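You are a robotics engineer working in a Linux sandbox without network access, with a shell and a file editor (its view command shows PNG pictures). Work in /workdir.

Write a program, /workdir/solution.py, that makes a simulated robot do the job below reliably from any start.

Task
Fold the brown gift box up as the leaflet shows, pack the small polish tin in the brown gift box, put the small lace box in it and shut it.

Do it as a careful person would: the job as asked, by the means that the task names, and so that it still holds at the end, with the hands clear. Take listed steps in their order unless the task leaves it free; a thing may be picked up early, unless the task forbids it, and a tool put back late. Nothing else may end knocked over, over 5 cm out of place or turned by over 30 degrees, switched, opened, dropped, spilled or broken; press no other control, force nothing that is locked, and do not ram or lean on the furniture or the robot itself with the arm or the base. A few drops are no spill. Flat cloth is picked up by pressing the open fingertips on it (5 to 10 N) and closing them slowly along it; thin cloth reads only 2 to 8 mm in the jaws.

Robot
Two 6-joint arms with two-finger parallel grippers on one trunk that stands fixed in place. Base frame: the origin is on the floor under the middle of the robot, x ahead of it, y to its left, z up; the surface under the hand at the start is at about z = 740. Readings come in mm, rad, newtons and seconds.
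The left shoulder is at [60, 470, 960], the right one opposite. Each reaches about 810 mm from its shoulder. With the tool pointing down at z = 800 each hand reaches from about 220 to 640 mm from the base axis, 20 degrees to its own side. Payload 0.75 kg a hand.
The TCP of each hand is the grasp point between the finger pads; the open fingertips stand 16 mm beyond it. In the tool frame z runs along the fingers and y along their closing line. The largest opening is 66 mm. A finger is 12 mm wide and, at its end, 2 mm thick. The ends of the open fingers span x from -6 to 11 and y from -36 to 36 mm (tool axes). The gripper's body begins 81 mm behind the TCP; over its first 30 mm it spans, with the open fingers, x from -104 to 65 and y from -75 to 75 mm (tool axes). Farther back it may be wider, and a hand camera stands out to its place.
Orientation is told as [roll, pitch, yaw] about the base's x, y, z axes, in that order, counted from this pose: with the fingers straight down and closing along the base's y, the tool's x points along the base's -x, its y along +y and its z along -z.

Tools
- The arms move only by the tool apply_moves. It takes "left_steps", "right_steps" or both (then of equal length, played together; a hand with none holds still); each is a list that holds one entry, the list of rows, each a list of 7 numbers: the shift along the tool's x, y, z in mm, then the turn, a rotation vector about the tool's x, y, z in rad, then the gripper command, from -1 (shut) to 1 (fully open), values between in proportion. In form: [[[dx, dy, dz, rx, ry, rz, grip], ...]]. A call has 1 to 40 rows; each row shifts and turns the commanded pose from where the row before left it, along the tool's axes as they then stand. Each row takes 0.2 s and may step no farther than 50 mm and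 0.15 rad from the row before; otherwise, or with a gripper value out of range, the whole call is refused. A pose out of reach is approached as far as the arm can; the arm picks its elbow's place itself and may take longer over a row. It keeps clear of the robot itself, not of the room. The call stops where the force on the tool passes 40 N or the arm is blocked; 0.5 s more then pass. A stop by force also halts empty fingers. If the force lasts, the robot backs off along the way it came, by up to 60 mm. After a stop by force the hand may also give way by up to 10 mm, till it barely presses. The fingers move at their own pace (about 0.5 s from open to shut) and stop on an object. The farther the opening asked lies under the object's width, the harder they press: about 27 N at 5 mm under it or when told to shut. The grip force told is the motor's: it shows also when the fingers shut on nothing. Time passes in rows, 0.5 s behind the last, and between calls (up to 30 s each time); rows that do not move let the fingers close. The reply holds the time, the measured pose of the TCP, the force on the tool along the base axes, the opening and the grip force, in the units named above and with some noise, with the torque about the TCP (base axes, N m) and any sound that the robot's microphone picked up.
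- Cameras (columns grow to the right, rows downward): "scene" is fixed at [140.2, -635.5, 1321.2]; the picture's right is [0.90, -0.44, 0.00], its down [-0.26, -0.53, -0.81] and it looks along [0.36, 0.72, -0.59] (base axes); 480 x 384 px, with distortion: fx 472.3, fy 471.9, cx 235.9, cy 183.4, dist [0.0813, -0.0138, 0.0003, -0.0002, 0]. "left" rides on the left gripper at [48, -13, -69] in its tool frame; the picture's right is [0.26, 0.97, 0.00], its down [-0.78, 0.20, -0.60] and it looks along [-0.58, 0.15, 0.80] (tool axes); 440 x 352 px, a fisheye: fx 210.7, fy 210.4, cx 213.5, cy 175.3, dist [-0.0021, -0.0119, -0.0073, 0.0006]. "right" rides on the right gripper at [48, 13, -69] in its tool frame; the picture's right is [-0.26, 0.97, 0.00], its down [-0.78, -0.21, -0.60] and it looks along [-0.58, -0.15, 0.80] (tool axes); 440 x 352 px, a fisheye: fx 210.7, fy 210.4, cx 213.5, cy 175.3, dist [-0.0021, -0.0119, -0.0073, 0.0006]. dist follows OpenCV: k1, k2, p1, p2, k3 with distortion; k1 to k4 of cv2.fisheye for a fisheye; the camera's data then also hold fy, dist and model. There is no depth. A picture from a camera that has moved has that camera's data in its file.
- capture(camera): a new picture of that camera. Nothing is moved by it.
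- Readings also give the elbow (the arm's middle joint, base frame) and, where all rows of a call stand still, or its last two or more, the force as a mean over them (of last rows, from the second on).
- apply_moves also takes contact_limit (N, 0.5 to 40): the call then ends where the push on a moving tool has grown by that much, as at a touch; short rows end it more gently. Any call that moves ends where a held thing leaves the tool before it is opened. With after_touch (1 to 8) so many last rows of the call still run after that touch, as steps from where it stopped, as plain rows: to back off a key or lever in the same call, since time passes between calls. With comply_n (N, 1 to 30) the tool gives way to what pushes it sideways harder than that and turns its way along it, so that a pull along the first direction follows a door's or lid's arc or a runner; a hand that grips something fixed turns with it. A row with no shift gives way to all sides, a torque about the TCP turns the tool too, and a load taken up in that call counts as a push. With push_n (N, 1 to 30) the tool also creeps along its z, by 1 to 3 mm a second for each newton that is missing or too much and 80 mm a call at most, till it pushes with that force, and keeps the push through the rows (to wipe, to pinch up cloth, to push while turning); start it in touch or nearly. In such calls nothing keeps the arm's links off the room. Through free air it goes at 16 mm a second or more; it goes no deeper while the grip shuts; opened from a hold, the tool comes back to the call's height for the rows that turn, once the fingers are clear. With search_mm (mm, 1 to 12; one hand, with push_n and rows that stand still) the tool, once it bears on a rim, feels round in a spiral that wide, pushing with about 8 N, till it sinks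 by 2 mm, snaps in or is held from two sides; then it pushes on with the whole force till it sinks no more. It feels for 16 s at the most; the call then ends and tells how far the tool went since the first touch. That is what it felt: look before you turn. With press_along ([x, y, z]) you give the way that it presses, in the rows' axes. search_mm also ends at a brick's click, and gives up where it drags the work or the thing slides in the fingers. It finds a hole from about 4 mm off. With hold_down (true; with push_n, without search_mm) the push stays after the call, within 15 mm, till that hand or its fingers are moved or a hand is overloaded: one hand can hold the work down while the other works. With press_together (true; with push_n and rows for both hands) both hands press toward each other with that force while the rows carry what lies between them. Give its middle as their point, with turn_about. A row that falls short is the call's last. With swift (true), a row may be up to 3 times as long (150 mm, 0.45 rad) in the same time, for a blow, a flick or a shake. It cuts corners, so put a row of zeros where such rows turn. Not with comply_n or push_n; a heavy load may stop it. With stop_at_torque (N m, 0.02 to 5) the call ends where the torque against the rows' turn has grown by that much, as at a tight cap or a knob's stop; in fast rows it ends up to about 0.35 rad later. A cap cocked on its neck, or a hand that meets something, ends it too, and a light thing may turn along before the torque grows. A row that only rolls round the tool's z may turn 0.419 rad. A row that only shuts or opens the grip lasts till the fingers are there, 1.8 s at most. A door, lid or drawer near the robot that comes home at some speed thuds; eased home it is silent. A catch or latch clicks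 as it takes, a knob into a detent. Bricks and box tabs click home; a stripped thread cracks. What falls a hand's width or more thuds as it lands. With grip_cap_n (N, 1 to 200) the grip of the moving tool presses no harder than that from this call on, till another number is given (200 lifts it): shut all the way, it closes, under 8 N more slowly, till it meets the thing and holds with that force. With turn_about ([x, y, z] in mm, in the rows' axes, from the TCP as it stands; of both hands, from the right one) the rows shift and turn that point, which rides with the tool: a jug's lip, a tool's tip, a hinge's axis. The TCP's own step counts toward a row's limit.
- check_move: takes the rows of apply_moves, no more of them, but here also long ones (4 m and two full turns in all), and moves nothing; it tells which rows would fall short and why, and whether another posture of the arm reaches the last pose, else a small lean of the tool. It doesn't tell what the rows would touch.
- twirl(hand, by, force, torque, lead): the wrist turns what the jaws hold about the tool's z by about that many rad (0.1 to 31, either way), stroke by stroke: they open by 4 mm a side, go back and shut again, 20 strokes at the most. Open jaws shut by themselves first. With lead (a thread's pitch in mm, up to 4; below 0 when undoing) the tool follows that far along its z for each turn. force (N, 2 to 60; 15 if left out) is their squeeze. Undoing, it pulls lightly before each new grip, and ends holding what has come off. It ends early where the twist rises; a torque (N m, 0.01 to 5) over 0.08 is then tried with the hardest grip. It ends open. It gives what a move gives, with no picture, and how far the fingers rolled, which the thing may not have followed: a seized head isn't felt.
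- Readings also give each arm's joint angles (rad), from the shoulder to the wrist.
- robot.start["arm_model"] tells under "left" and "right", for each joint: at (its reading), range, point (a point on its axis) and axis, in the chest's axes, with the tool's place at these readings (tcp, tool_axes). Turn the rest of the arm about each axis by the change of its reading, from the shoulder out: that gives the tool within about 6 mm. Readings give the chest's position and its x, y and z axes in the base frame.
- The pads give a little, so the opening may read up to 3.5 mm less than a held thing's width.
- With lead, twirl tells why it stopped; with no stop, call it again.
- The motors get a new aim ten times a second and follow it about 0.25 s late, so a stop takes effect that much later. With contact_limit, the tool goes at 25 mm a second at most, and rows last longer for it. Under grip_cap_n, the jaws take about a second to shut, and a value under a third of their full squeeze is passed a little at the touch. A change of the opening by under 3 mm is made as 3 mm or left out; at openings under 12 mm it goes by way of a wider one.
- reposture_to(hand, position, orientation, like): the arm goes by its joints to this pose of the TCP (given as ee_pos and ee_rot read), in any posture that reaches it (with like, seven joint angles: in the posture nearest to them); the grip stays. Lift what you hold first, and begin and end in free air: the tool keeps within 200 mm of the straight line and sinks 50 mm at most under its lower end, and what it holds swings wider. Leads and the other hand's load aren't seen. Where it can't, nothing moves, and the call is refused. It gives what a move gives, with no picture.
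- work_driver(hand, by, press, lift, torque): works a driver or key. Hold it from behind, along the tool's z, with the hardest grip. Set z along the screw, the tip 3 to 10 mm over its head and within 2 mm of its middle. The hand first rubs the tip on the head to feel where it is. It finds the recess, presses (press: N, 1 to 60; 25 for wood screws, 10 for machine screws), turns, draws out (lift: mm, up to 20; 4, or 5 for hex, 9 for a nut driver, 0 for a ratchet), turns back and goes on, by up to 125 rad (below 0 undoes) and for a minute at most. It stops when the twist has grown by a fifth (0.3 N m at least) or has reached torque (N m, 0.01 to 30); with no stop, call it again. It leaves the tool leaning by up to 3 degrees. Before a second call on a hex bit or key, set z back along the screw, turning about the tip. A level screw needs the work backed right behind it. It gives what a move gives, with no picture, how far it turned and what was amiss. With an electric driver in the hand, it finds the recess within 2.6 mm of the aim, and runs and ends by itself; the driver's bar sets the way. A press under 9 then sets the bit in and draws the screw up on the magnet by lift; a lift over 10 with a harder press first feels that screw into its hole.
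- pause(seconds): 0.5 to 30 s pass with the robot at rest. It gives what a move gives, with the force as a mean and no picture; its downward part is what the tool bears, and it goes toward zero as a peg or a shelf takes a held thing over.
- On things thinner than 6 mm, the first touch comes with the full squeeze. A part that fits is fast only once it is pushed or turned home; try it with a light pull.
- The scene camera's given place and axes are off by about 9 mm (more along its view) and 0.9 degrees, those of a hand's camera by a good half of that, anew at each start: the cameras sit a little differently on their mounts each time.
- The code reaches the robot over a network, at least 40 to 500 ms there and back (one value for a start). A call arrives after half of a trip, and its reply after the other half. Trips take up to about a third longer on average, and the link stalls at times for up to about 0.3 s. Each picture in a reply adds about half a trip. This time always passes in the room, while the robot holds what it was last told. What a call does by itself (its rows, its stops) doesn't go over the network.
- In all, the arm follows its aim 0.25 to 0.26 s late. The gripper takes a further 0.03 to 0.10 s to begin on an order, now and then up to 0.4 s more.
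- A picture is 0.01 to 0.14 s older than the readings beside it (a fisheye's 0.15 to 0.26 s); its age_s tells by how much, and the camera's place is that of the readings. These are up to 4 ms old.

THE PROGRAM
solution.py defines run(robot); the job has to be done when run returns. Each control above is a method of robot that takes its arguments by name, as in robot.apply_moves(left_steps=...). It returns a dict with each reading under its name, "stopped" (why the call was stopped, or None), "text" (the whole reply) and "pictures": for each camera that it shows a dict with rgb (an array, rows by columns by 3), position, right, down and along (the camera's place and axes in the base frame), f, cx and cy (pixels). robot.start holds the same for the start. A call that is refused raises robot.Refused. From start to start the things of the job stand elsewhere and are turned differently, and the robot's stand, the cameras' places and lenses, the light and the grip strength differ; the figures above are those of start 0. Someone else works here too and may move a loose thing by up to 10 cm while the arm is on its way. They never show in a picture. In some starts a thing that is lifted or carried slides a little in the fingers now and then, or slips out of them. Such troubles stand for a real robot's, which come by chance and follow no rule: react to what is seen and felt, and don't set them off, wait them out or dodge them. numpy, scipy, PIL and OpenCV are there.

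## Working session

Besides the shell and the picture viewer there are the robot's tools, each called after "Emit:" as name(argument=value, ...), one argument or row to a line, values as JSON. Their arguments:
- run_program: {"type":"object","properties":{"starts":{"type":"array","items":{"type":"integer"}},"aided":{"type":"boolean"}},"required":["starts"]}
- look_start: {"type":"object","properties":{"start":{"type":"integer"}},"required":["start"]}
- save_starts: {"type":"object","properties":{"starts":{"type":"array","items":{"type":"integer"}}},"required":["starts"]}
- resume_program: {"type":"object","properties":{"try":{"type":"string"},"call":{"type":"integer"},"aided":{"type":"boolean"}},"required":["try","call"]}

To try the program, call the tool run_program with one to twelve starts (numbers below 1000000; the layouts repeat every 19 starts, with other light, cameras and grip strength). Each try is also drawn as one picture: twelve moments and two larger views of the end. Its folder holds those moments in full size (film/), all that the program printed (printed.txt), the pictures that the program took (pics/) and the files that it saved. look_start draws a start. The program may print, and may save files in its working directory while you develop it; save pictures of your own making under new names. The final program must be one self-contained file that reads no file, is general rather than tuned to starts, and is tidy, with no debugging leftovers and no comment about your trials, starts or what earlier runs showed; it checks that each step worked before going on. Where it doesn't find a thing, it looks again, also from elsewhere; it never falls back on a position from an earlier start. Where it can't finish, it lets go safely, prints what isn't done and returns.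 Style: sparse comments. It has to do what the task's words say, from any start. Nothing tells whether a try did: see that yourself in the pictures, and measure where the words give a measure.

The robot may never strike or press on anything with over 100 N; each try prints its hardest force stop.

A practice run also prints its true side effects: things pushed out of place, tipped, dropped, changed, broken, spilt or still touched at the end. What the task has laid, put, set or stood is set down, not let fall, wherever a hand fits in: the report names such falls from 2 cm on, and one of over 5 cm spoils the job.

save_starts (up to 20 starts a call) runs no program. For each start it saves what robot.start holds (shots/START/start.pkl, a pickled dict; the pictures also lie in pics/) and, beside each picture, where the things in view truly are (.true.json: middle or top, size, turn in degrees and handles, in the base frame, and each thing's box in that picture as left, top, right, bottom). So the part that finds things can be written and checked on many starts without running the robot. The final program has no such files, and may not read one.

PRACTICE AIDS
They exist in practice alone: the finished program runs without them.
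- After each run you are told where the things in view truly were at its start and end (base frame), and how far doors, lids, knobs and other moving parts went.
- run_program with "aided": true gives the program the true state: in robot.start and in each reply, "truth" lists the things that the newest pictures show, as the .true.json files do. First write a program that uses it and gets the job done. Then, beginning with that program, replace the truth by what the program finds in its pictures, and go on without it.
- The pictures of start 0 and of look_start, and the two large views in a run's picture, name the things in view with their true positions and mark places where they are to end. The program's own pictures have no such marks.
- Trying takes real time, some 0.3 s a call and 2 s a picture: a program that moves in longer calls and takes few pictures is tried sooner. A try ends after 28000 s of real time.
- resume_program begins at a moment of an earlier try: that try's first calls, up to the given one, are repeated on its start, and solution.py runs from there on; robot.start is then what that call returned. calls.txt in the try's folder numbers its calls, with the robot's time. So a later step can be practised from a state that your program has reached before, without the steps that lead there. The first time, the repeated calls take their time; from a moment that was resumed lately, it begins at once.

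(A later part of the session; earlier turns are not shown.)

Emit:
run_program(
  starts=[4,6,7,9,10,11,13],
  aided=true,
)

```text
start 4: the program ran to its end; ended at 230 s after 75 calls; force stops 0; side effects: none; picture: runs/057_start4/film.png
truly, at the start (base frame, mm): brown gift box middle [420.0, 23.0, 741.0], turned -155.0 degrees; small polish tin middle [380.0, 321.0, 749.0], turned -64.0 degrees; brown gift box inside top [420.0, 22.0, 743.0], turned -155.0 degrees; small lace box middle [484.0, 240.0, 749.0], turned -116.0 degrees; shoe cream jar middle [378.0, 455.0, 766.0], turned -85.0 degrees; brown gift box inner wall middle [359.0, 155.0, 741.0], turned to -0.0 degrees (shut 90.0, open 0.0); shoe cream jar middle [463.0, 455.0, 766.0], turned -100.0 degrees; brown gift box wall top middle [371.0, 131.0, 741.0], turned to -0.0 degrees (shut 90.0, open 0.0); brown gift box front wall middle [382.0, 106.0, 741.0], turned to -0.0 degrees (shut 90.0, open 0.0); brown gift box left front ear middle [482.0, 153.0, 741.0], turned to -0.0 degrees (shut 90.0, open 0.0); shoe cream jar middle [548.0, 455.0, 766.0], turned -70.0 degrees; foot rest middle [403.0, 540.0, 753.0], turned 0.0 degrees; brown gift box right front ear middle [281.0, 62.0, 741.0], turned to -0.0 degrees (shut 90.0, open 0.0); thumb nut middle [528.0, 540.0, 747.0], turned 0.0 degrees; brown gift box left side middle [520.0, 69.0, 741.0], turned to 0.0 degrees (shut 90.0, open 0.0); brown gift box right side middle [319.0, -23.0, 741.0], turned to 0.0 degrees (shut 90.0, open 0.0)
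truly, at the end (base frame, mm): brown gift box middle [420.0, 23.0, 741.0], turned -155.0 degrees; small polish tin middle [380.0, 321.0, 749.0], turned -64.0 degrees; brown gift box inside top [420.0, 22.0, 743.0], turned -155.0 degrees; small lace box middle [484.0, 240.0, 749.0], turned -116.0 degrees; shoe cream jar middle [463.0, 455.0, 766.0], turned -100.0 degrees; shoe cream jar middle [548.0, 455.0, 766.0], turned -70.0 degrees; thumb nut middle [528.0, 540.0, 747.0], turned 0.0 degrees; shoe cream jar middle [378.0, 455.0, 766.0], turned -85.0 degrees; foot rest middle [403.0, 540.0, 753.0], turned 0.0 degrees; thumb nut middle [588.0, 540.0, 747.0], turned 0.0 degrees; top rail middle [463.0, 630.0, 751.0], turned 0.0 degrees; brown gift box lid flap middle [527.0, -211.0, 741.0], turned to 0.0 degrees (shut 90.0, open 0.0); brown gift box right lid wing middle [403.0, -181.0, 741.0], turned to 0.0 degrees (shut 90.0, open 0.0); brown gift box lid middle [493.0, -137.0, 741.0], turned to -0.0 degrees (shut 90.0, open 0.0); brown gift box left lid wing middle [585.0, -98.0, 741.0], turned to 0.0 degrees (shut 90.0, open 0.0); brown gift box back wall middle [457.0, -59.0, 741.0], turned to -0.0 degrees (shut 90.0, open 0.0)
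truly, parts that move: brown gift box inner wall turns from 90 (shut) to 0 (open) degrees: -0 at the start, -0 to -0 on the way, -0 at the end; brown gift box wall top turns from 90 (shut) to 0 (open) degrees: -0 at the start, -0 to -0 on the way, -0 at the end; brown gift box front wall turns from 90 (shut) to 0 (open) degrees: -0 at the start, -0 to -0 on the way, -0 at the end; brown gift box left front ear turns from 90 (shut) to 0 (open) degrees: -0 at the start, -0 to -0 on the way, -0 at the end; brown gift box right front ear turns from 90 (shut) to 0 (open) degrees: -0 at the start, -0 to -0 on the way, -0 at the end; brown gift box left side turns from 90 (shut) to 0 (open) degrees: 0 at the start, 0 to 0 on the way, 0 at the end; brown gift box right side turns from 90 (shut) to 0 (open) degrees: 0 at the start, 0 to 0 on the way, 0 at the end; brown gift box back wall turns from 90 (shut) to 0 (open) degrees: -0 at the start, -0 to -0 on the way, -0 at the end

start 6: the program ran to its end; ended at 1743 s after 568 calls; force stops 0; side effects: none; picture: runs/057_start6/film.png
truly, at the start (base frame, mm): brown gift box middle [440.0, 1.0, 741.0], turned 143.0 degrees; small polish tin middle [395.0, 284.0, 749.0], turned -99.0 degrees; brown gift box inside top [439.0, 0.0, 743.0], turned 143.0 degrees; small lace box middle [555.0, 215.0, 749.0], turned -98.0 degrees; brown gift box back wall middle [386.0, -72.0, 741.0], turned to -0.0 degrees (shut 90.0, open 0.0); brown gift box right back ear middle [298.0, -5.0, 741.0], turned to 0.0 degrees (shut 90.0, open 0.0); shoe cream jar middle [428.0, 405.0, 766.0], turned -85.0 degrees; brown gift box lid middle [335.0, -140.0, 741.0], turned to -0.0 degrees (shut 90.0, open 0.0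); brown gift box right lid wing middle [253.0, -83.0, 741.0], turned to 0.0 degrees (shut 90.0, open 0.0); brown gift box right side middle [352.0, 67.0, 741.0], turned to 0.0 degrees (shut 90.0, open 0.0); shoe cream jar middle [513.0, 405.0, 766.0], turned -100.0 degrees; brown gift box right front ear middle [407.0, 141.0, 741.0], turned to -0.0 degrees (shut 90.0, open 0.0); brown gift box left back ear middle [475.0, -137.0, 741.0], turned to 0.0 degrees (shut 90.0, open 0.0); brown gift box left lid wing middle [413.0, -202.0, 741.0], turned to 0.0 degrees (shut 90.0, open 0.0); brown gift box lid flap middle [286.0, -205.0, 741.0], turned to 0.0 degrees (shut 90.0, open 0.0); brown gift box left side middle [529.0, -65.0, 741.0], turned to -0.0 degrees (shut 90.0, open 0.0)
truly, at the end (base frame, mm): brown gift box middle [395.0, -47.0, 741.0], turned 166.0 degrees; small polish tin middle [337.0, -43.0, 752.0], turned -78.0 degrees; brown gift box inside top [395.0, -49.0, 743.0], turned 166.0 degrees; small lace box middle [402.0, -29.0, 752.0], turned 7.0 degrees; brown gift box lid flap middle [377.0, -119.0, 917.0], turned to 3.8 degrees (shut 90.0, open 0.0); brown gift box right lid wing middle [301.0, -96.0, 838.0], turned to 96.5 degrees (shut 90.0, open 0.0); brown gift box lid middle [374.0, -133.0, 838.0], turned to 51.7 degrees (shut 90.0, open 0.0); brown gift box right back ear middle [323.0, -94.0, 765.0], turned to 89.1 degrees (shut 90.0, open 0.0); brown gift box right side middle [312.0, -26.0, 766.0], turned to 91.2 degrees (shut 90.0, open 0.0); brown gift box back wall middle [375.0, -127.0, 759.0], turned to 47.8 degrees (shut 90.0, open 0.0); brown gift box left back ear middle [437.0, -123.0, 765.0], turned to 89.2 degrees (shut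 90.0, open 0.0); brown gift box wall top middle [411.0, 15.0, 790.0], turned to 86.8 degrees (shut 90.0, open 0.0); brown gift box inner wall middle [410.0, 11.0, 766.0], turned to 92.4 degrees (shut 90.0, open 0.0); brown gift box front wall middle [411.0, 18.0, 766.0], turned to 89.4 degrees (shut 90.0, open 0.0); brown gift box left side middle [478.0, -68.0, 766.0], turned to 91.5 degrees (shut 90.0, open 0.0); shoe cream jar middle [428.0, 405.0, 766.0], turned -85.0 degrees
truly, parts that move: brown gift box back wall turns from 90 (shut) to 0 (open) degrees: -0 at the start, -1.7 to 90.7 on the way, 47.8 at the end; brown gift box right back ear turns from 90 (shut) to 0 (open) degrees: 0 at the start, -74.2 to 154.6 on the way, 89.1 at the end; brown gift box lid turns from 90 (shut) to 0 (open) degrees: -0 at the start, -0 to 92.2 on the way, 51.7 at the end; brown gift box right lid wing turns from 90 (shut) to 0 (open) degrees: 0 at the start, 0 to 163.2 on the way, 96.5 at the end; brown gift box right side turns from 90 (shut) to 0 (open) degrees: 0 at the start, 0 to 159.5 on the way, 91.2 at the end; brown gift box right front ear turns from 90 (shut) to 0 (open) degrees: -0 at the start, -74.3 to 156.4 on the way, 89.6 at the end; brown gift box left back ear turns from 90 (shut) to 0 (open) degrees: 0 at the start, -27.9 to 153.9 on the way, 89.2 at the end; brown gift box left lid wing turns from 90 (shut) to 0 (open) degrees: 0 at the start, 0 to 168.4 on the way, 99.2 at the end
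pack: the tin is not in the jaws

start 7: the program ran to its end; ended at 243 s after 76 calls; force stops 0; side effects: none; picture: runs/057_start7/film.png
truly, at the start (base frame, mm): brown gift box middle [437.0, 40.0, 741.0], turned -157.0 degrees; small polish tin middle [378.0, 273.0, 749.0], turned -73.0 degrees; brown gift box inside top [438.0, 39.0, 743.0], turned -157.0 degrees; small lace box middle [566.0, 232.0, 749.0], turned -99.0 degrees; brown gift box right back ear middle [370.0, -86.0, 741.0], turned to 0.0 degrees (shut 90.0, open 0.0); brown gift box right side middle [335.0, -3.0, 741.0], turned to 0.0 degrees (shut 90.0, open 0.0); brown gift box inner wall middle [381.0, 174.0, 741.0], turned to -0.0 degrees (shut 90.0, open 0.0); brown gift box wall top middle [391.0, 149.0, 741.0], turned to -0.0 degrees (shut 90.0, open 0.0); brown gift box back wall middle [472.0, -43.0, 741.0], turned to -0.0 degrees (shut 90.0, open 0.0); brown gift box right lid wing middle [414.0, -164.0, 741.0], turned to 0.0 degrees (shut 90.0, open 0.0); brown gift box right front ear middle [299.0, 82.0, 741.0], turned to -0.0 degrees (shut 90.0, open 0.0); brown gift box front wall middle [402.0, 124.0, 741.0], turned to -0.0 degrees (shut 90.0, open 0.0); brown gift box left front ear middle [503.0, 168.0, 741.0], turned to -0.0 degrees (shut 90.0, open 0.0); brown gift box lid middle [505.0, -122.0, 741.0], turned to -0.0 degrees (shut 90.0, open 0.0); shoe cream jar middle [378.0, 455.0, 766.0], turned -85.0 degrees; shoe cream jar middle [463.0, 455.0, 766.0], turned -100.0 degrees
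truly, at the end (base frame, mm): brown gift box middle [437.0, 40.0, 741.0], turned -157.0 degrees; small polish tin middle [378.0, 273.0, 749.0], turned -73.0 degrees; brown gift box inside top [438.0, 39.0, 743.0], turned -157.0 degrees; small lace box middle [566.0, 232.0, 749.0], turned -99.0 degrees; shoe cream jar middle [548.0, 455.0, 766.0], turned -70.0 degrees; thumb nut middle [528.0, 540.0, 747.0], turned 0.0 degrees; thumb nut middle [588.0, 540.0, 747.0], turned 0.0 degrees; shoe cream jar middle [463.0, 455.0, 766.0], turned -100.0 degrees; foot rest middle [403.0, 540.0, 753.0], turned 0.0 degrees; top rail middle [463.0, 630.0, 751.0], turned 0.0 degrees; shoe cream jar middle [378.0, 455.0, 766.0], turned -85.0 degrees; brown gift box lid flap middle [537.0, -197.0, 741.0], turned to 0.0 degrees (shut 90.0, open 0.0); brown gift box right lid wing middle [414.0, -164.0, 741.0], turned to 0.0 degrees (shut 90.0, open 0.0); brown gift box lid middle [505.0, -122.0, 741.0], turned to -0.0 degrees (shut 90.0, open 0.0); brown gift box left lid wing middle [599.0, -86.0, 741.0], turned to 0.0 degrees (shut 90.0, open 0.0); brown gift box right back ear middle [370.0, -86.0, 741.0], turned to 0.0 degrees (shut 90.0, open 0.0)
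truly, parts that move: brown gift box right back ear turns from 90 (shut) to 0 (open) degrees: 0 at the start, 0 to 0 on the way, 0 at the end; brown gift box right side turns from 90 (shut) to 0 (open) degrees: 0 at the start, 0 to 0 on the way, 0 at the end; brown gift box inner wall turns from 90 (shut) to 0 (open) degrees: -0 at the start, -0 to -0 on the way, -0 at the end; brown gift box wall top turns from 90 (shut) to 0 (open) degrees: -0 at the start, -0 to -0 on the way, -0 at the end; brown gift box back wall turns from 90 (shut) to 0 (open) degrees: -0 at the start, -0 to -0 on the way, -0 at the end; brown gift box right lid wing turns from 90 (shut) to 0 (open) degrees: 0 at the start, 0 to 0 on the way, 0 at the end; brown gift box right front ear turns from 90 (shut) to 0 (open) degrees: -0 at the start, -0 to -0 on the way, -0 at the end; brown gift box front wall turns from 90 (shut) to 0 (open) degrees: -0 at the start, -0 to -0 on the way, -0 at the end

start 9: the program ran to its end; ended at 1103 s after 307 calls; force stops 0; side effects: care box is still touched; picture: runs/057_start9/film.png
truly, at the start (base frame, mm): brown gift box middle [385.0, 43.0, 741.0], turned -169.0 degrees; small polish tin middle [360.0, 317.0, 749.0], turned -43.0 degrees; brown gift box inside top [385.0, 42.0, 743.0], turned -169.0 degrees; small lace box middle [488.0, 260.0, 749.0], turned -112.0 degrees; brown gift box right side middle [276.0, 21.0, 741.0], turned to 0.0 degrees (shut 90.0, open 0.0); brown gift box right back ear middle [294.0, -67.0, 741.0], turned to 0.0 degrees (shut 90.0, open 0.0); brown gift box right front ear middle [258.0, 112.0, 741.0], turned to -0.0 degrees (shut 90.0, open 0.0); brown gift box back wall middle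 [403.0, -46.0, 741.0], turned to -0.0 degrees (shut 90.0, open 0.0); brown gift box front wall middle [367.0, 132.0, 741.0], turned to -0.0 degrees (shut 90.0, open 0.0); brown gift box wall top middle [361.0, 159.0, 741.0], turned to -0.0 degrees (shut 90.0, open 0.0); brown gift box right lid wing middle [323.0, -152.0, 741.0], turned to 0.0 degrees (shut 90.0, open 0.0); brown gift box inner wall middle [356.0, 186.0, 741.0], turned to 0.0 degrees (shut 90.0, open 0.0); brown gift box lid middle [420.0, -129.0, 741.0], turned to -0.0 degrees (shut 90.0, open 0.0); brown gift box left side middle [493.0, 65.0, 741.0], turned to 0.0 degrees (shut 90.0, open 0.0); shoe cream jar middle [378.0, 455.0, 766.0], turned -85.0 degrees; brown gift box left back ear middle [511.0, -23.0, 741.0], turned to 0.0 degrees (shut 90.0, open 0.0)
truly, at the end (base frame, mm): brown gift box middle [401.0, 20.0, 741.0], turned -163.0 degrees; small polish tin middle [360.0, 317.0, 749.0], turned -43.0 degrees; brown gift box inside top [402.0, 18.0, 743.0], turned -163.0 degrees; small lace box middle [488.0, 260.0, 749.0], turned -112.0 degrees; brown gift box inner wall middle [376.0, 102.0, 803.0], turned to 19.9 degrees (shut 90.0, open 0.0); brown gift box wall top middle [372.0, 115.0, 780.0], turned to 54.8 degrees (shut 90.0, open 0.0); brown gift box back wall middle [428.0, -67.0, 741.0], turned to 0.0 degrees (shut 90.0, open 0.0); brown gift box left back ear middle [477.0, -24.0, 765.0], turned to 87.9 degrees (shut 90.0, open 0.0); brown gift box right back ear middle [362.0, -57.0, 766.0], turned to 92.2 degrees (shut 90.0, open 0.0); brown gift box front wall middle [377.0, 100.0, 759.0], turned to 46.6 degrees (shut 90.0, open 0.0); brown gift box left front ear middle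 [437.0, 97.0, 765.0], turned to 89.8 degrees (shut 90.0, open 0.0); brown gift box right front ear middle [327.0, 64.0, 766.0], turned to 89.8 degrees (shut 90.0, open 0.0); brown gift box left side middle [484.0, 45.0, 766.0], turned to 90.1 degrees (shut 90.0, open 0.0); brown gift box right side middle [318.0, -5.0, 766.0], turned to 88.8 degrees (shut 90.0, open 0.0); brown gift box lid middle [452.0, -146.0, 759.0], turned to 16.2 degrees (shut 90.0, open 0.0); brown gift box left lid wing middle [548.0, -120.0, 760.0], turned to 0.1 degrees (shut 90.0, open 0.0)
truly, parts that move: brown gift box right side turns from 90 (shut) to 0 (open) degrees: 0 at the start, 0 to 160.2 on the way, 88.8 at the end; brown gift box right back ear turns from 90 (shut) to 0 (open) degrees: 0 at the start, -76.7 to 154.7 on the way, 92.2 at the end; brown gift box right front ear turns from 90 (shut) to 0 (open) degrees: -0 at the start, -76.7 to 154.8 on the way, 89.8 at the end; brown gift box back wall turns from 90 (shut) to 0 (open) degrees: -0 at the start, -1.6 to 1.1 on the way, 0 at the end; brown gift box front wall turns from 90 (shut) to 0 (open) degrees: -0 at the start, -0 to 90.6 on the way, 46.6 at the end; brown gift box wall top turns from 90 (shut) to 0 (open) degrees: -0 at the start, -0 to 97 on the way, 54.8 at the end; brown gift box right lid wing turns from 90 (shut) to 0 (open) degrees: 0 at the start, 0 to 0.1 on the way, 0.1 at the end; brown gift box inner wall turns from 90 (shut) to 0 (open) degrees: 0 at the start, 0 to 40.7 on the way, 19.9 at the end
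roll: stopped in row 25 (left hand): the held thing left the tool; the commanded pose is now the measured one
roll: the arm fell short

start 10: the program ran to its end; ended at 249 s after 73 calls; force stops 0; side effects: none; picture: runs/057_start10/film.png
truly, at the start (base frame, mm): brown gift box middle [430.0, 29.0, 741.0], turned -166.0 degrees; small polish tin middle [361.0, 319.0, 749.0], turned -104.0 degrees; brown gift box inside top [431.0, 27.0, 743.0], turned -166.0 degrees; small lace box middle [478.0, 315.0, 749.0], turned -120.0 degrees; shoe cream jar middle [378.0, 455.0, 766.0], turned -85.0 degrees; brown gift box right side middle [323.0, 2.0, 741.0], turned to 0.0 degrees (shut 90.0, open 0.0); brown gift box right back ear middle [345.0, -86.0, 741.0], turned to 0.0 degrees (shut 90.0, open 0.0); shoe cream jar middle [463.0, 455.0, 766.0], turned -100.0 degrees; brown gift box back wall middle [453.0, -59.0, 741.0], turned to -0.0 degrees (shut 90.0, open 0.0); brown gift box inner wall middle [395.0, 169.0, 741.0], turned to -0.0 degrees (shut 90.0, open 0.0); brown gift box right front ear middle [301.0, 91.0, 741.0], turned to -0.0 degrees (shut 90.0, open 0.0); brown gift box wall top middle [401.0, 143.0, 741.0], turned to -0.0 degrees (shut 90.0, open 0.0); brown gift box right lid wing middle [377.0, -169.0, 741.0], turned to 0.0 degrees (shut 90.0, open 0.0); brown gift box front wall middle [408.0, 117.0, 741.0], turned to -0.0 degrees (shut 90.0, open 0.0); shoe cream jar middle [548.0, 455.0, 766.0], turned -70.0 degrees; brown gift box lid middle [474.0, -142.0, 741.0], turned to -0.0 degrees (shut 90.0, open 0.0)
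truly, at the end (base frame, mm): brown gift box middle [430.0, 29.0, 741.0], turned -166.0 degrees; small polish tin middle [361.0, 319.0, 749.0], turned -104.0 degrees; brown gift box inside top [431.0, 27.0, 743.0], turned -166.0 degrees; small lace box middle [478.0, 315.0, 749.0], turned -120.0 degrees; shoe cream jar middle [463.0, 455.0, 766.0], turned -100.0 degrees; shoe cream jar middle [548.0, 455.0, 766.0], turned -70.0 degrees; thumb nut middle [528.0, 540.0, 747.0], turned 0.0 degrees; foot rest middle [403.0, 540.0, 753.0], turned 0.0 degrees; shoe cream jar middle [378.0, 455.0, 766.0], turned -85.0 degrees; thumb nut middle [588.0, 540.0, 747.0], turned 0.0 degrees; top rail middle [463.0, 630.0, 751.0], turned 0.0 degrees; brown gift box lid flap middle [493.0, -221.0, 741.0], turned to 0.0 degrees (shut 90.0, open 0.0); brown gift box lid middle [474.0, -142.0, 741.0], turned to -0.0 degrees (shut 90.0, open 0.0); brown gift box right lid wing middle [377.0, -169.0, 741.0], turned to 0.0 degrees (shut 90.0, open 0.0); brown gift box left lid wing middle [571.0, -120.0, 741.0], turned to 0.0 degrees (shut 90.0, open 0.0); brown gift box back wall middle [453.0, -59.0, 741.0], turned to -0.0 degrees (shut 90.0, open 0.0)
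truly, parts that move: brown gift box right side turns from 90 (shut) to 0 (open) degrees: 0 at the start, 0 to 0 on the way, 0 at the end; brown gift box right back ear turns from 90 (shut) to 0 (open) degrees: 0 at the start, 0 to 0 on the way, 0 at the end; brown gift box back wall turns from 90 (shut) to 0 (open) degrees: -0 at the start, -0 to -0 on the way, -0 at the end; brown gift box inner wall turns from 90 (shut) to 0 (open) degrees: -0 at the start, -0 to -0 on the way, -0 at the end; brown gift box right front ear turns from 90 (shut) to 0 (open) degrees: -0 at the start, -0 to -0 on the way, -0 at the end; brown gift box wall top turns from 90 (shut) to 0 (open) degrees: -0 at the start, -0 to -0 on the way, -0 at the end; brown gift box right lid wing turns from 90 (shut) to 0 (open) degrees: 0 at the start, 0 to 0 on the way, 0 at the end; brown gift box front wall turns from 90 (shut) to 0 (open) degrees: -0 at the start, -0 to -0 on the way, -0 at the end

start 11: the program ran to its end; ended at 1543 s after 502 calls; force stops 1, the hardest at 40 N; side effects: none; picture: runs/057_start11/film.png
truly, at the start (base frame, mm): brown gift box middle [445.0, 28.0, 741.0], turned 153.0 degrees; small polish tin middle [405.0, 280.0, 749.0], turned -75.0 degrees; brown gift box inside top [444.0, 26.0, 743.0], turned 153.0 degrees; small lace box middle [537.0, 282.0, 749.0], turned -76.0 degrees; shoe cream jar middle [428.0, 405.0, 766.0], turned -85.0 degrees; shoe cream jar middle [513.0, 405.0, 766.0], turned -100.0 degrees; brown gift box right lid wing middle [274.0, -86.0, 741.0], turned to 0.0 degrees (shut 90.0, open 0.0); brown gift box right back ear middle [305.0, -2.0, 741.0], turned to 0.0 degrees (shut 90.0, open 0.0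); shoe cream jar middle [598.0, 405.0, 766.0], turned -70.0 degrees; foot rest middle [453.0, 490.0, 753.0], turned 0.0 degrees; brown gift box lid middle [364.0, -129.0, 741.0], turned to -0.0 degrees (shut 90.0, open 0.0); brown gift box back wall middle [403.0, -53.0, 741.0], turned to -0.0 degrees (shut 90.0, open 0.0); brown gift box right side middle [346.0, 79.0, 741.0], turned to -0.0 degrees (shut 90.0, open 0.0); brown gift box right front ear middle [389.0, 161.0, 741.0], turned to -0.0 degrees (shut 90.0, open 0.0); brown gift box lid flap middle [327.0, -201.0, 741.0], turned to 0.0 degrees (shut 90.0, open 0.0); brown gift box inner wall middle [511.0, 157.0, 741.0], turned to -0.0 degrees (shut 90.0, open 0.0)
truly, at the end (base frame, mm): brown gift box middle [417.0, 60.0, 741.0], turned 145.0 degrees; brown gift box right lid wing middle [347.0, 103.0, 771.0], turned to 89.9 degrees (shut 90.0, open 0.0); brown gift box right side middle [346.0, 109.0, 766.0], turned to 90.0 degrees (shut 90.0, open 0.0); brown gift box lid middle [413.0, 54.0, 788.0], turned to 93.5 degrees (shut 90.0, open 0.0); brown gift box wall top middle [454.0, 112.0, 790.0], turned to 89.1 degrees (shut 90.0, open 0.0); brown gift box back wall middle [379.0, 4.0, 766.0], turned to 87.4 degrees (shut 90.0, open 0.0); brown gift box inner wall middle [451.0, 109.0, 766.0], turned to 90.0 degrees (shut 90.0, open 0.0); brown gift box front wall middle [455.0, 115.0, 766.0], turned to 89.4 degrees (shut 90.0, open 0.0); brown gift box left side middle [489.0, 11.0, 766.0], turned to 89.4 degrees (shut 90.0, open 0.0); shoe cream jar middle [428.0, 405.0, 766.0], turned -85.0 degrees; shoe cream jar middle [513.0, 405.0, 766.0], turned -100.0 degrees; foot rest middle [453.0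, 490.0, 753.0], turned 0.0 degrees; shoe cream jar middle [598.0, 405.0, 766.0], turned -70.0 degrees
truly, parts that move: brown gift box right lid wing turns from 90 (shut) to 0 (open) degrees: 0 at the start, 0 to 153.7 on the way, 89.9 at the end; brown gift box right back ear turns from 90 (shut) to 0 (open) degrees: 0 at the start, -73.4 to 154.2 on the way, 89.4 at the end; brown gift box lid turns from 90 (shut) to 0 (open) degrees: -0 at the start, -0 to 93.5 on the way, 93.5 at the end; brown gift box back wall turns from 90 (shut) to 0 (open) degrees: -0 at the start, -3 to 91.4 on the way, 87.4 at the end; brown gift box right side turns from 90 (shut) to 0 (open) degrees: -0 at the start, -0 to 159.2 on the way, 90 at the end; brown gift box right front ear turns from 90 (shut) to 0 (open) degrees: -0 at the start, -73.4 to 156.6 on the way, 89.6 at the end; brown gift box lid flap turns from 90 (shut) to 0 (open) degrees: 0 at the start, 0 to 107.8 on the way, 86.1 at the end; brown gift box inner wall turns from 90 (shut) to 0 (open) degrees: -0 at the start, -0 to 108.5 on the way, 90 at the end
raise_back: stopped in row 9 (right hand): the force on the tool passed its limit at 40 N (the readings are from after the stop); the commanded pose is now the measured one

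start 13: the program ran to its end; ended at 1407 s after 437 calls; force stops 0; side effects: none; picture: runs/057_start13/film.png
truly, at the start (base frame, mm): brown gift box middle [486.0, 26.0, 741.0], turned -179.0 degrees; small polish tin middle [333.0, 327.0, 749.0], turned -91.0 degrees; brown gift box inside top [486.0, 25.0, 743.0], turned -179.0 degrees; small lace box middle [501.0, 317.0, 749.0], turned -102.0 degrees; brown gift box right back ear middle [377.0, -65.0, 741.0], turned to 0.0 degrees (shut 90.0, open 0.0); brown gift box right side middle [376.0, 25.0, 741.0], turned to 0.0 degrees (shut 90.0, open 0.0); shoe cream jar middle [463.0, 455.0, 766.0], turned -100.0 degrees; shoe cream jar middle [378.0, 455.0, 766.0], turned -85.0 degrees; brown gift box right lid wing middle [388.0, -154.0, 741.0], turned to 0.0 degrees (shut 90.0, open 0.0); brown gift box back wall middle [487.0, -64.0, 741.0], turned to -0.0 degrees (shut 90.0, open 0.0); shoe cream jar middle [548.0, 455.0, 766.0], turned -70.0 degrees; brown gift box right front ear middle [375.0, 118.0, 741.0], turned to -0.0 degrees (shut 90.0, open 0.0); brown gift box lid middle [488.0, -150.0, 741.0], turned to -0.0 degrees (shut 90.0, open 0.0); foot rest middle [403.0, 540.0, 753.0], turned 0.0 degrees; brown gift box front wall middle [485.0, 117.0, 741.0], turned to -0.0 degrees (shut 90.0, open 0.0); thumb nut middle [528.0, 540.0, 747.0], turned 0.0 degrees
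truly, at the end (base frame, mm): brown gift box right lid wing middle [343.0, 118.0, 771.0], turned to 90.2 degrees (shut 90.0, open 0.0); brown gift box right side middle [342.0, 124.0, 766.0], turned to 90.6 degrees (shut 90.0, open 0.0); brown gift box back wall middle [373.0, 19.0, 766.0], turned to 87.4 degrees (shut 90.0, open 0.0); brown gift box lid middle [408.0, 68.0, 789.0], turned to 93.0 degrees (shut 90.0, open 0.0); brown gift box wall top middle [449.0, 126.0, 790.0], turned to 89.3 degrees (shut 90.0, open 0.0); brown gift box inner wall middle [446.0, 123.0, 766.0], turned to 89.8 degrees (shut 90.0, open 0.0); brown gift box front wall middle [451.0, 129.0, 766.0], turned to 89.4 degrees (shut 90.0, open 0.0); brown gift box left side middle [483.0, 25.0, 766.0], turned to 89.3 degrees (shut 90.0, open 0.0); shoe cream jar middle [378.0, 455.0, 766.0], turned -85.0 degrees; shoe cream jar middle [463.0, 455.0, 766.0], turned -100.0 degrees; shoe cream jar middle [548.0, 455.0, 766.0], turned -70.0 degrees; foot rest middle [403.0, 540.0, 753.0], turned 0.0 degrees
truly, parts that move: brown gift box right back ear turns from 90 (shut) to 0 (open) degrees: 0 at the start, -67 to 154.2 on the way, 89.5 at the end; brown gift box right side turns from 90 (shut) to 0 (open) degrees: 0 at the start, 0 to 157.2 on the way, 90.6 at the end; brown gift box right lid wing turns from 90 (shut) to 0 (open) degrees: 0 at the start, 0 to 152.6 on the way, 90.2 at the end; brown gift box back wall turns from 90 (shut) to 0 (open) degrees: -0 at the start, -1.8 to 91.4 on the way, 87.4 at the end; brown gift box right front ear turns from 90 (shut) to 0 (open) degrees: -0 at the start, -67.1 to 155.4 on the way, 89.6 at the end; brown gift box lid turns from 90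 (shut) to 0 (open) degrees: -0 at the start, -0 to 93 on the way, 93 at the end; brown gift box front wall turns from 90 (shut) to 0 (open) degrees: -0 at the start, -0 to 90.6 on the way, 89.4 at the end; brown gift box wall top turns from 90 (shut) to 0 (open) degrees: -0 at the start, -0 to 96.6 on the way, 89.3 at the end
pack: the box is not where it was
```

```bash
cd /workdir && ls runs | tail -12 && wc -l src/*.py && for k in 4 7 10; do echo "=== $k"; tail -30 runs/057_start$k/log.txt | cut -c1-260; cat runs/057_start$k/printed.txt | tail -5; done
```

```text
055_start13
055_start2
055_start3
055_start5
056_start2
057_start10
057_start11
057_start13
057_start4
057_start6
057_start7
057_start9
  154 src/a_geom.py
  116 src/b_arm.py
  181 src/c_move.py
  577 src/d_see.py
  452 src/e_fold.py
   93 src/f_pack.py
  164 src/g_job.py
 1737 total
=== 4
43 locate tin [482.7 477.1 740. ] [0.52, 0.57, 0.58] Re[ 0 -2  5] | #18 true [380. 321. 749.] yaw -64.0
45 locate tin [482.7 477.1 740. ] [0.57, 0.58, 0.63] Re[ 0 -2  5] | #19 true [380. 321. 749.] yaw -64.0
47 locate tin [465.7 452.1 740. ] [0.21, 0.25, 0.8] Re[ 0 -2  6] | #20 true [380. 321. 749.] yaw -64.0
49 locate tin [465.7 452.1 740. ] [0.21, 0.25, 0.8] Re[ 0 -2  7] | #21 true [380. 321. 749.] yaw -64.0
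51 locate tin [430.7 537.1 740. ] [0.46, 0.46, 0.48] Re[ 0 -2  7] | #22 true [380. 321. 749.] yaw -64.0
53 locate tin [430.7 537.1 740. ] [0.46, 0.46, 0.48] Re[ 0 -2  7] | #23 true [380. 321. 749.] yaw -64.0
55 locate tin [430.7 537.1 740. ] [0.46, 0.46, 0.48] Re[ 0 -2  8] | #24 true [380. 321. 749.] yaw -64.0
57 locate tin [430.7 537.1 740. ] [0.46, 0.46, 0.48] Re[ 0 -2  8] | #25 true [380. 321. 749.] yaw -64.0
59 locate tin [432.7 540.1 740. ] [0.44, 0.46, 0.52] Re[ 0 -2  8] | #26 true [380. 321. 749.] yaw -64.0
61 locate tin [432.7 540.1 740. ] [0.44, 0.46, 0.52] Re[ 0 -2  9] | #27 true [380. 321. 749.] yaw -64.0
63 locate tin [432.7 540.1 740. ] [0.44, 0.46, 0.52] | #28 true [380. 321. 749.] yaw -64.0
65 locate tin [432.7 540.1 740. ] [0.44, 0.46, 0.52] Re[ 2 -1 -3] | #29 true [380. 321. 749.] yaw -64.0
67 locate tin [432.7 540.1 740. ] [0.44, 0.46, 0.52] | #30 true [380. 321. 749.] yaw -64.0
69 locate tin [432.7 540.1 740. ] [0.44, 0.46, 0.52] | #31 true [380. 321. 749.] yaw -64.0
71 locate tin [430.7 537.1 740. ] [0.46, 0.48, 0.51] | #32 true [380. 321. 749.] yaw -64.0
73 locate tin [482.7 477.1 740. ] [0.57, 0.58, 0.63] | #33 true [380. 321. 749.] yaw -64.0
75 locate tin [401.7 537.1 740. ] [0.22, 0.26, 0.27] | #34 true [380. 321. 749.] yaw -64.0
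Traceback (most recent call last):
  File "/workdir/dev.py", line 99, in run
    try: f(robot)
         ~^^^^^^^
  File "solution.py", line 5, in run
    j=job(robot); j.get_bearings(); log('leaflet',j.leaflet[0][1] if j.leaflet else None,'rims',[round(float(r[1])) for r in j.rims])
                  ~~~~~~~~~~~~~~^^
  File "/tmp/all.py", line 920, in get_bearings
    self.locate(name, self.box.at([0, -280, 0]), views)
    ~~~~~~~~~~~^^^^^^^^^^^^^^^^^^^^^^^^^^^^^^^^^^^^^^^^
  File "/tmp/all.py", line 971, in locate
    raise Trouble(f'the {name} is nowhere to be seen')
dev.Trouble: the tin is nowhere to be seen
=== 7
44 locate tin [485.6 473.1 740. ] [0.24, 0.53, 0.62] Re[ 1 -1  5] | #19 true [378. 273. 749.] yaw -73.0
46 locate tin [477.6 466.1 740. ] [0.42, 0.51, 0.54] Re[ 1 -1  5] | #20 true [378. 273. 749.] yaw -73.0
48 locate tin [477.6 466.1 740. ] [0.42, 0.51, 0.54] Re[ 1 -1  6] | #21 true [378. 273. 749.] yaw -73.0
50 locate tin [477.6 466.1 740. ] [0.42, 0.51, 0.54] Re[ 1 -1  7] | #22 true [378. 273. 749.] yaw -73.0
52 locate tin [468.6 454.1 740. ] [0.26, 0.27, 0.85] Re[ 1 -1  7] | #23 true [378. 273. 749.] yaw -73.0
54 locate tin [470.6 436.1 740. ] [0.12, 0.12, 0.56] Re[ 1 -1  7] | #24 true [378. 273. 749.] yaw -73.0
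56 locate tin [470.6 436.1 740. ] [0.12, 0.12, 0.56] Re[ 2 -1  8] | #25 true [378. 273. 749.] yaw -73.0
58 locate tin [470.6 436.1 740. ] [0.12, 0.12, 0.56] | #26 true [378. 273. 749.] yaw -73.0
60 locate tin [470.6 436.1 740. ] [0.12, 0.12, 0.56] | #27 true [378. 273. 749.] yaw -73.0
62 locate tin [470.6 436.1 740. ] [0.12, 0.12, 0.56] | #28 true [378. 273. 749.] yaw -73.0
64 locate tin [470.6 436.1 740. ] [0.12, 0.12, 0.56] | #29 true [378. 273. 749.] yaw -73.0
66 locate tin [435.6 545.1 740. ] [0.44, 0.45, 0.57] | #30 true [378. 273. 749.] yaw -73.0
68 locate tin [435.6 536.1 740. ] [0.26, 0.55, 0.59] | #31 true [378. 273. 749.] yaw -73.0
70 locate tin [485.6 478.1 740. ] [0.28, 0.46, 0.46] | #32 true [378. 273. 749.] yaw -73.0
72 locate tin [566.6 454.1 740. ] [0.26, 0.46, 0.58] | #33 true [378. 273. 749.] yaw -73.0
74 locate tin [561.6 453.1 740. ] [0.39, 0.4, 0.85] | #34 true [378. 273. 749.] yaw -73.0
76 locate tin [559.6 423.1 740. ] [0.09, 0.09, 0.1] | #35 true [378. 273. 749.] yaw -73.0
Traceback (most recent call last):
  File "/workdir/dev.py", line 99, in run
    try: f(robot)
         ~^^^^^^^
  File "solution.py", line 5, in run
    j=job(robot); j.get_bearings(); log('leaflet',j.leaflet[0][1] if j.leaflet else None,'rims',[round(float(r[1])) for r in j.rims])
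                  ~~~~~~~~~~~~~~^^
  File "/tmp/all.py", line 920, in get_bearings
    self.locate(name, self.box.at([0, -280, 0]), views)
    ~~~~~~~~~~~^^^^^^^^^^^^^^^^^^^^^^^^^^^^^^^^^^^^^^^^
  File "/tmp/all.py", line 971, in locate
    raise Trouble(f'the {name} is nowhere to be seen')
dev.Trouble: the tin is nowhere to be seen
=== 10
41 locate tin [356.2 321.7 740. ] [0.0, 0.59, 0.91] | #16 true [361. 319. 749.] yaw -104.0
43 locate tin [433.2 545.7 740. ] [0.23, 0.23, 0.24] | #17 true [361. 319. 749.] yaw -104.0
45 locate tin [430.2 545.7 740. ] [0.2, 0.24, 0.47] | #18 true [361. 319. 749.] yaw -104.0
47 locate tin [426.2 546.7 740. ] [0.2, 0.44, 0.49] | #19 true [361. 319. 749.] yaw -104.0
49 locate tin [425.2 545.7 740. ] [0.44, 0.44, 0.54] | #20 true [361. 319. 749.] yaw -104.0
51 locate tin [424.2 545.7 740. ] [0.43, 0.43, 0.55] | #21 true [361. 319. 749.] yaw -104.0
53 locate tin [459.2 458.7 740. ] [0.27, 0.33, 0.83] Re[2 0 3] | #22 true [361. 319. 749.] yaw -104.0
55 locate tin [421.2 543.7 740. ] [0.32, 0.43, 0.61] Re[2 0 4] | #23 true [361. 319. 749.] yaw -104.0
57 locate tin [421.2 543.7 740. ] [0.32, 0.43, 0.61] Re[2 0 4] | #24 true [361. 319. 749.] yaw -104.0
59 locate tin [421.2 543.7 740. ] [0.32, 0.43, 0.61] Re[1 0 4] | #25 true [361. 319. 749.] yaw -104.0
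61 locate tin [421.2 543.7 740. ] [0.32, 0.43, 0.61] | #26 true [361. 319. 749.] yaw -104.0
63 locate tin [421.2 543.7 740. ] [0.32, 0.43, 0.61] | #27 true [361. 319. 749.] yaw -104.0
65 locate tin [421.2 543.7 740. ] [0.32, 0.43, 0.61] | #28 true [361. 319. 749.] yaw -104.0
67 locate tin [421.2 543.7 740. ] [0.32, 0.43, 0.61] | #29 true [361. 319. 749.] yaw -104.0
69 locate tin [420.2 541.7 740. ] [0.39, 0.51, 0.53] | #30 true [361. 319. 749.] yaw -104.0
71 locate tin [459.2 458.7 740. ] [0.27, 0.33, 0.83] | #31 true [361. 319. 749.] yaw -104.0
73 locate tin [559.2 446.7 740. ] [0.17, 0.25, 0.26] | #32 true [361. 319. 749.] yaw -104.0
Traceback (most recent call last):
  File "/workdir/dev.py", line 99, in run
    try: f(robot)
         ~^^^^^^^
  File "solution.py", line 5, in run
    j=job(robot); j.get_bearings(); log('leaflet',j.leaflet[0][1] if j.leaflet else None,'rims',[round(float(r[1])) for r in j.rims])
                  ~~~~~~~~~~~~~~^^
  File "/tmp/all.py", line 920, in get_bearings
    self.locate(name, self.box.at([0, -280, 0]), views)
    ~~~~~~~~~~~^^^^^^^^^^^^^^^^^^^^^^^^^^^^^^^^^^^^^^^^
  File "/tmp/all.py", line 971, in locate
    raise Trouble(f'the {name} is nowhere to be seen')
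dev.Trouble: the tin is nowhere to be seen
```

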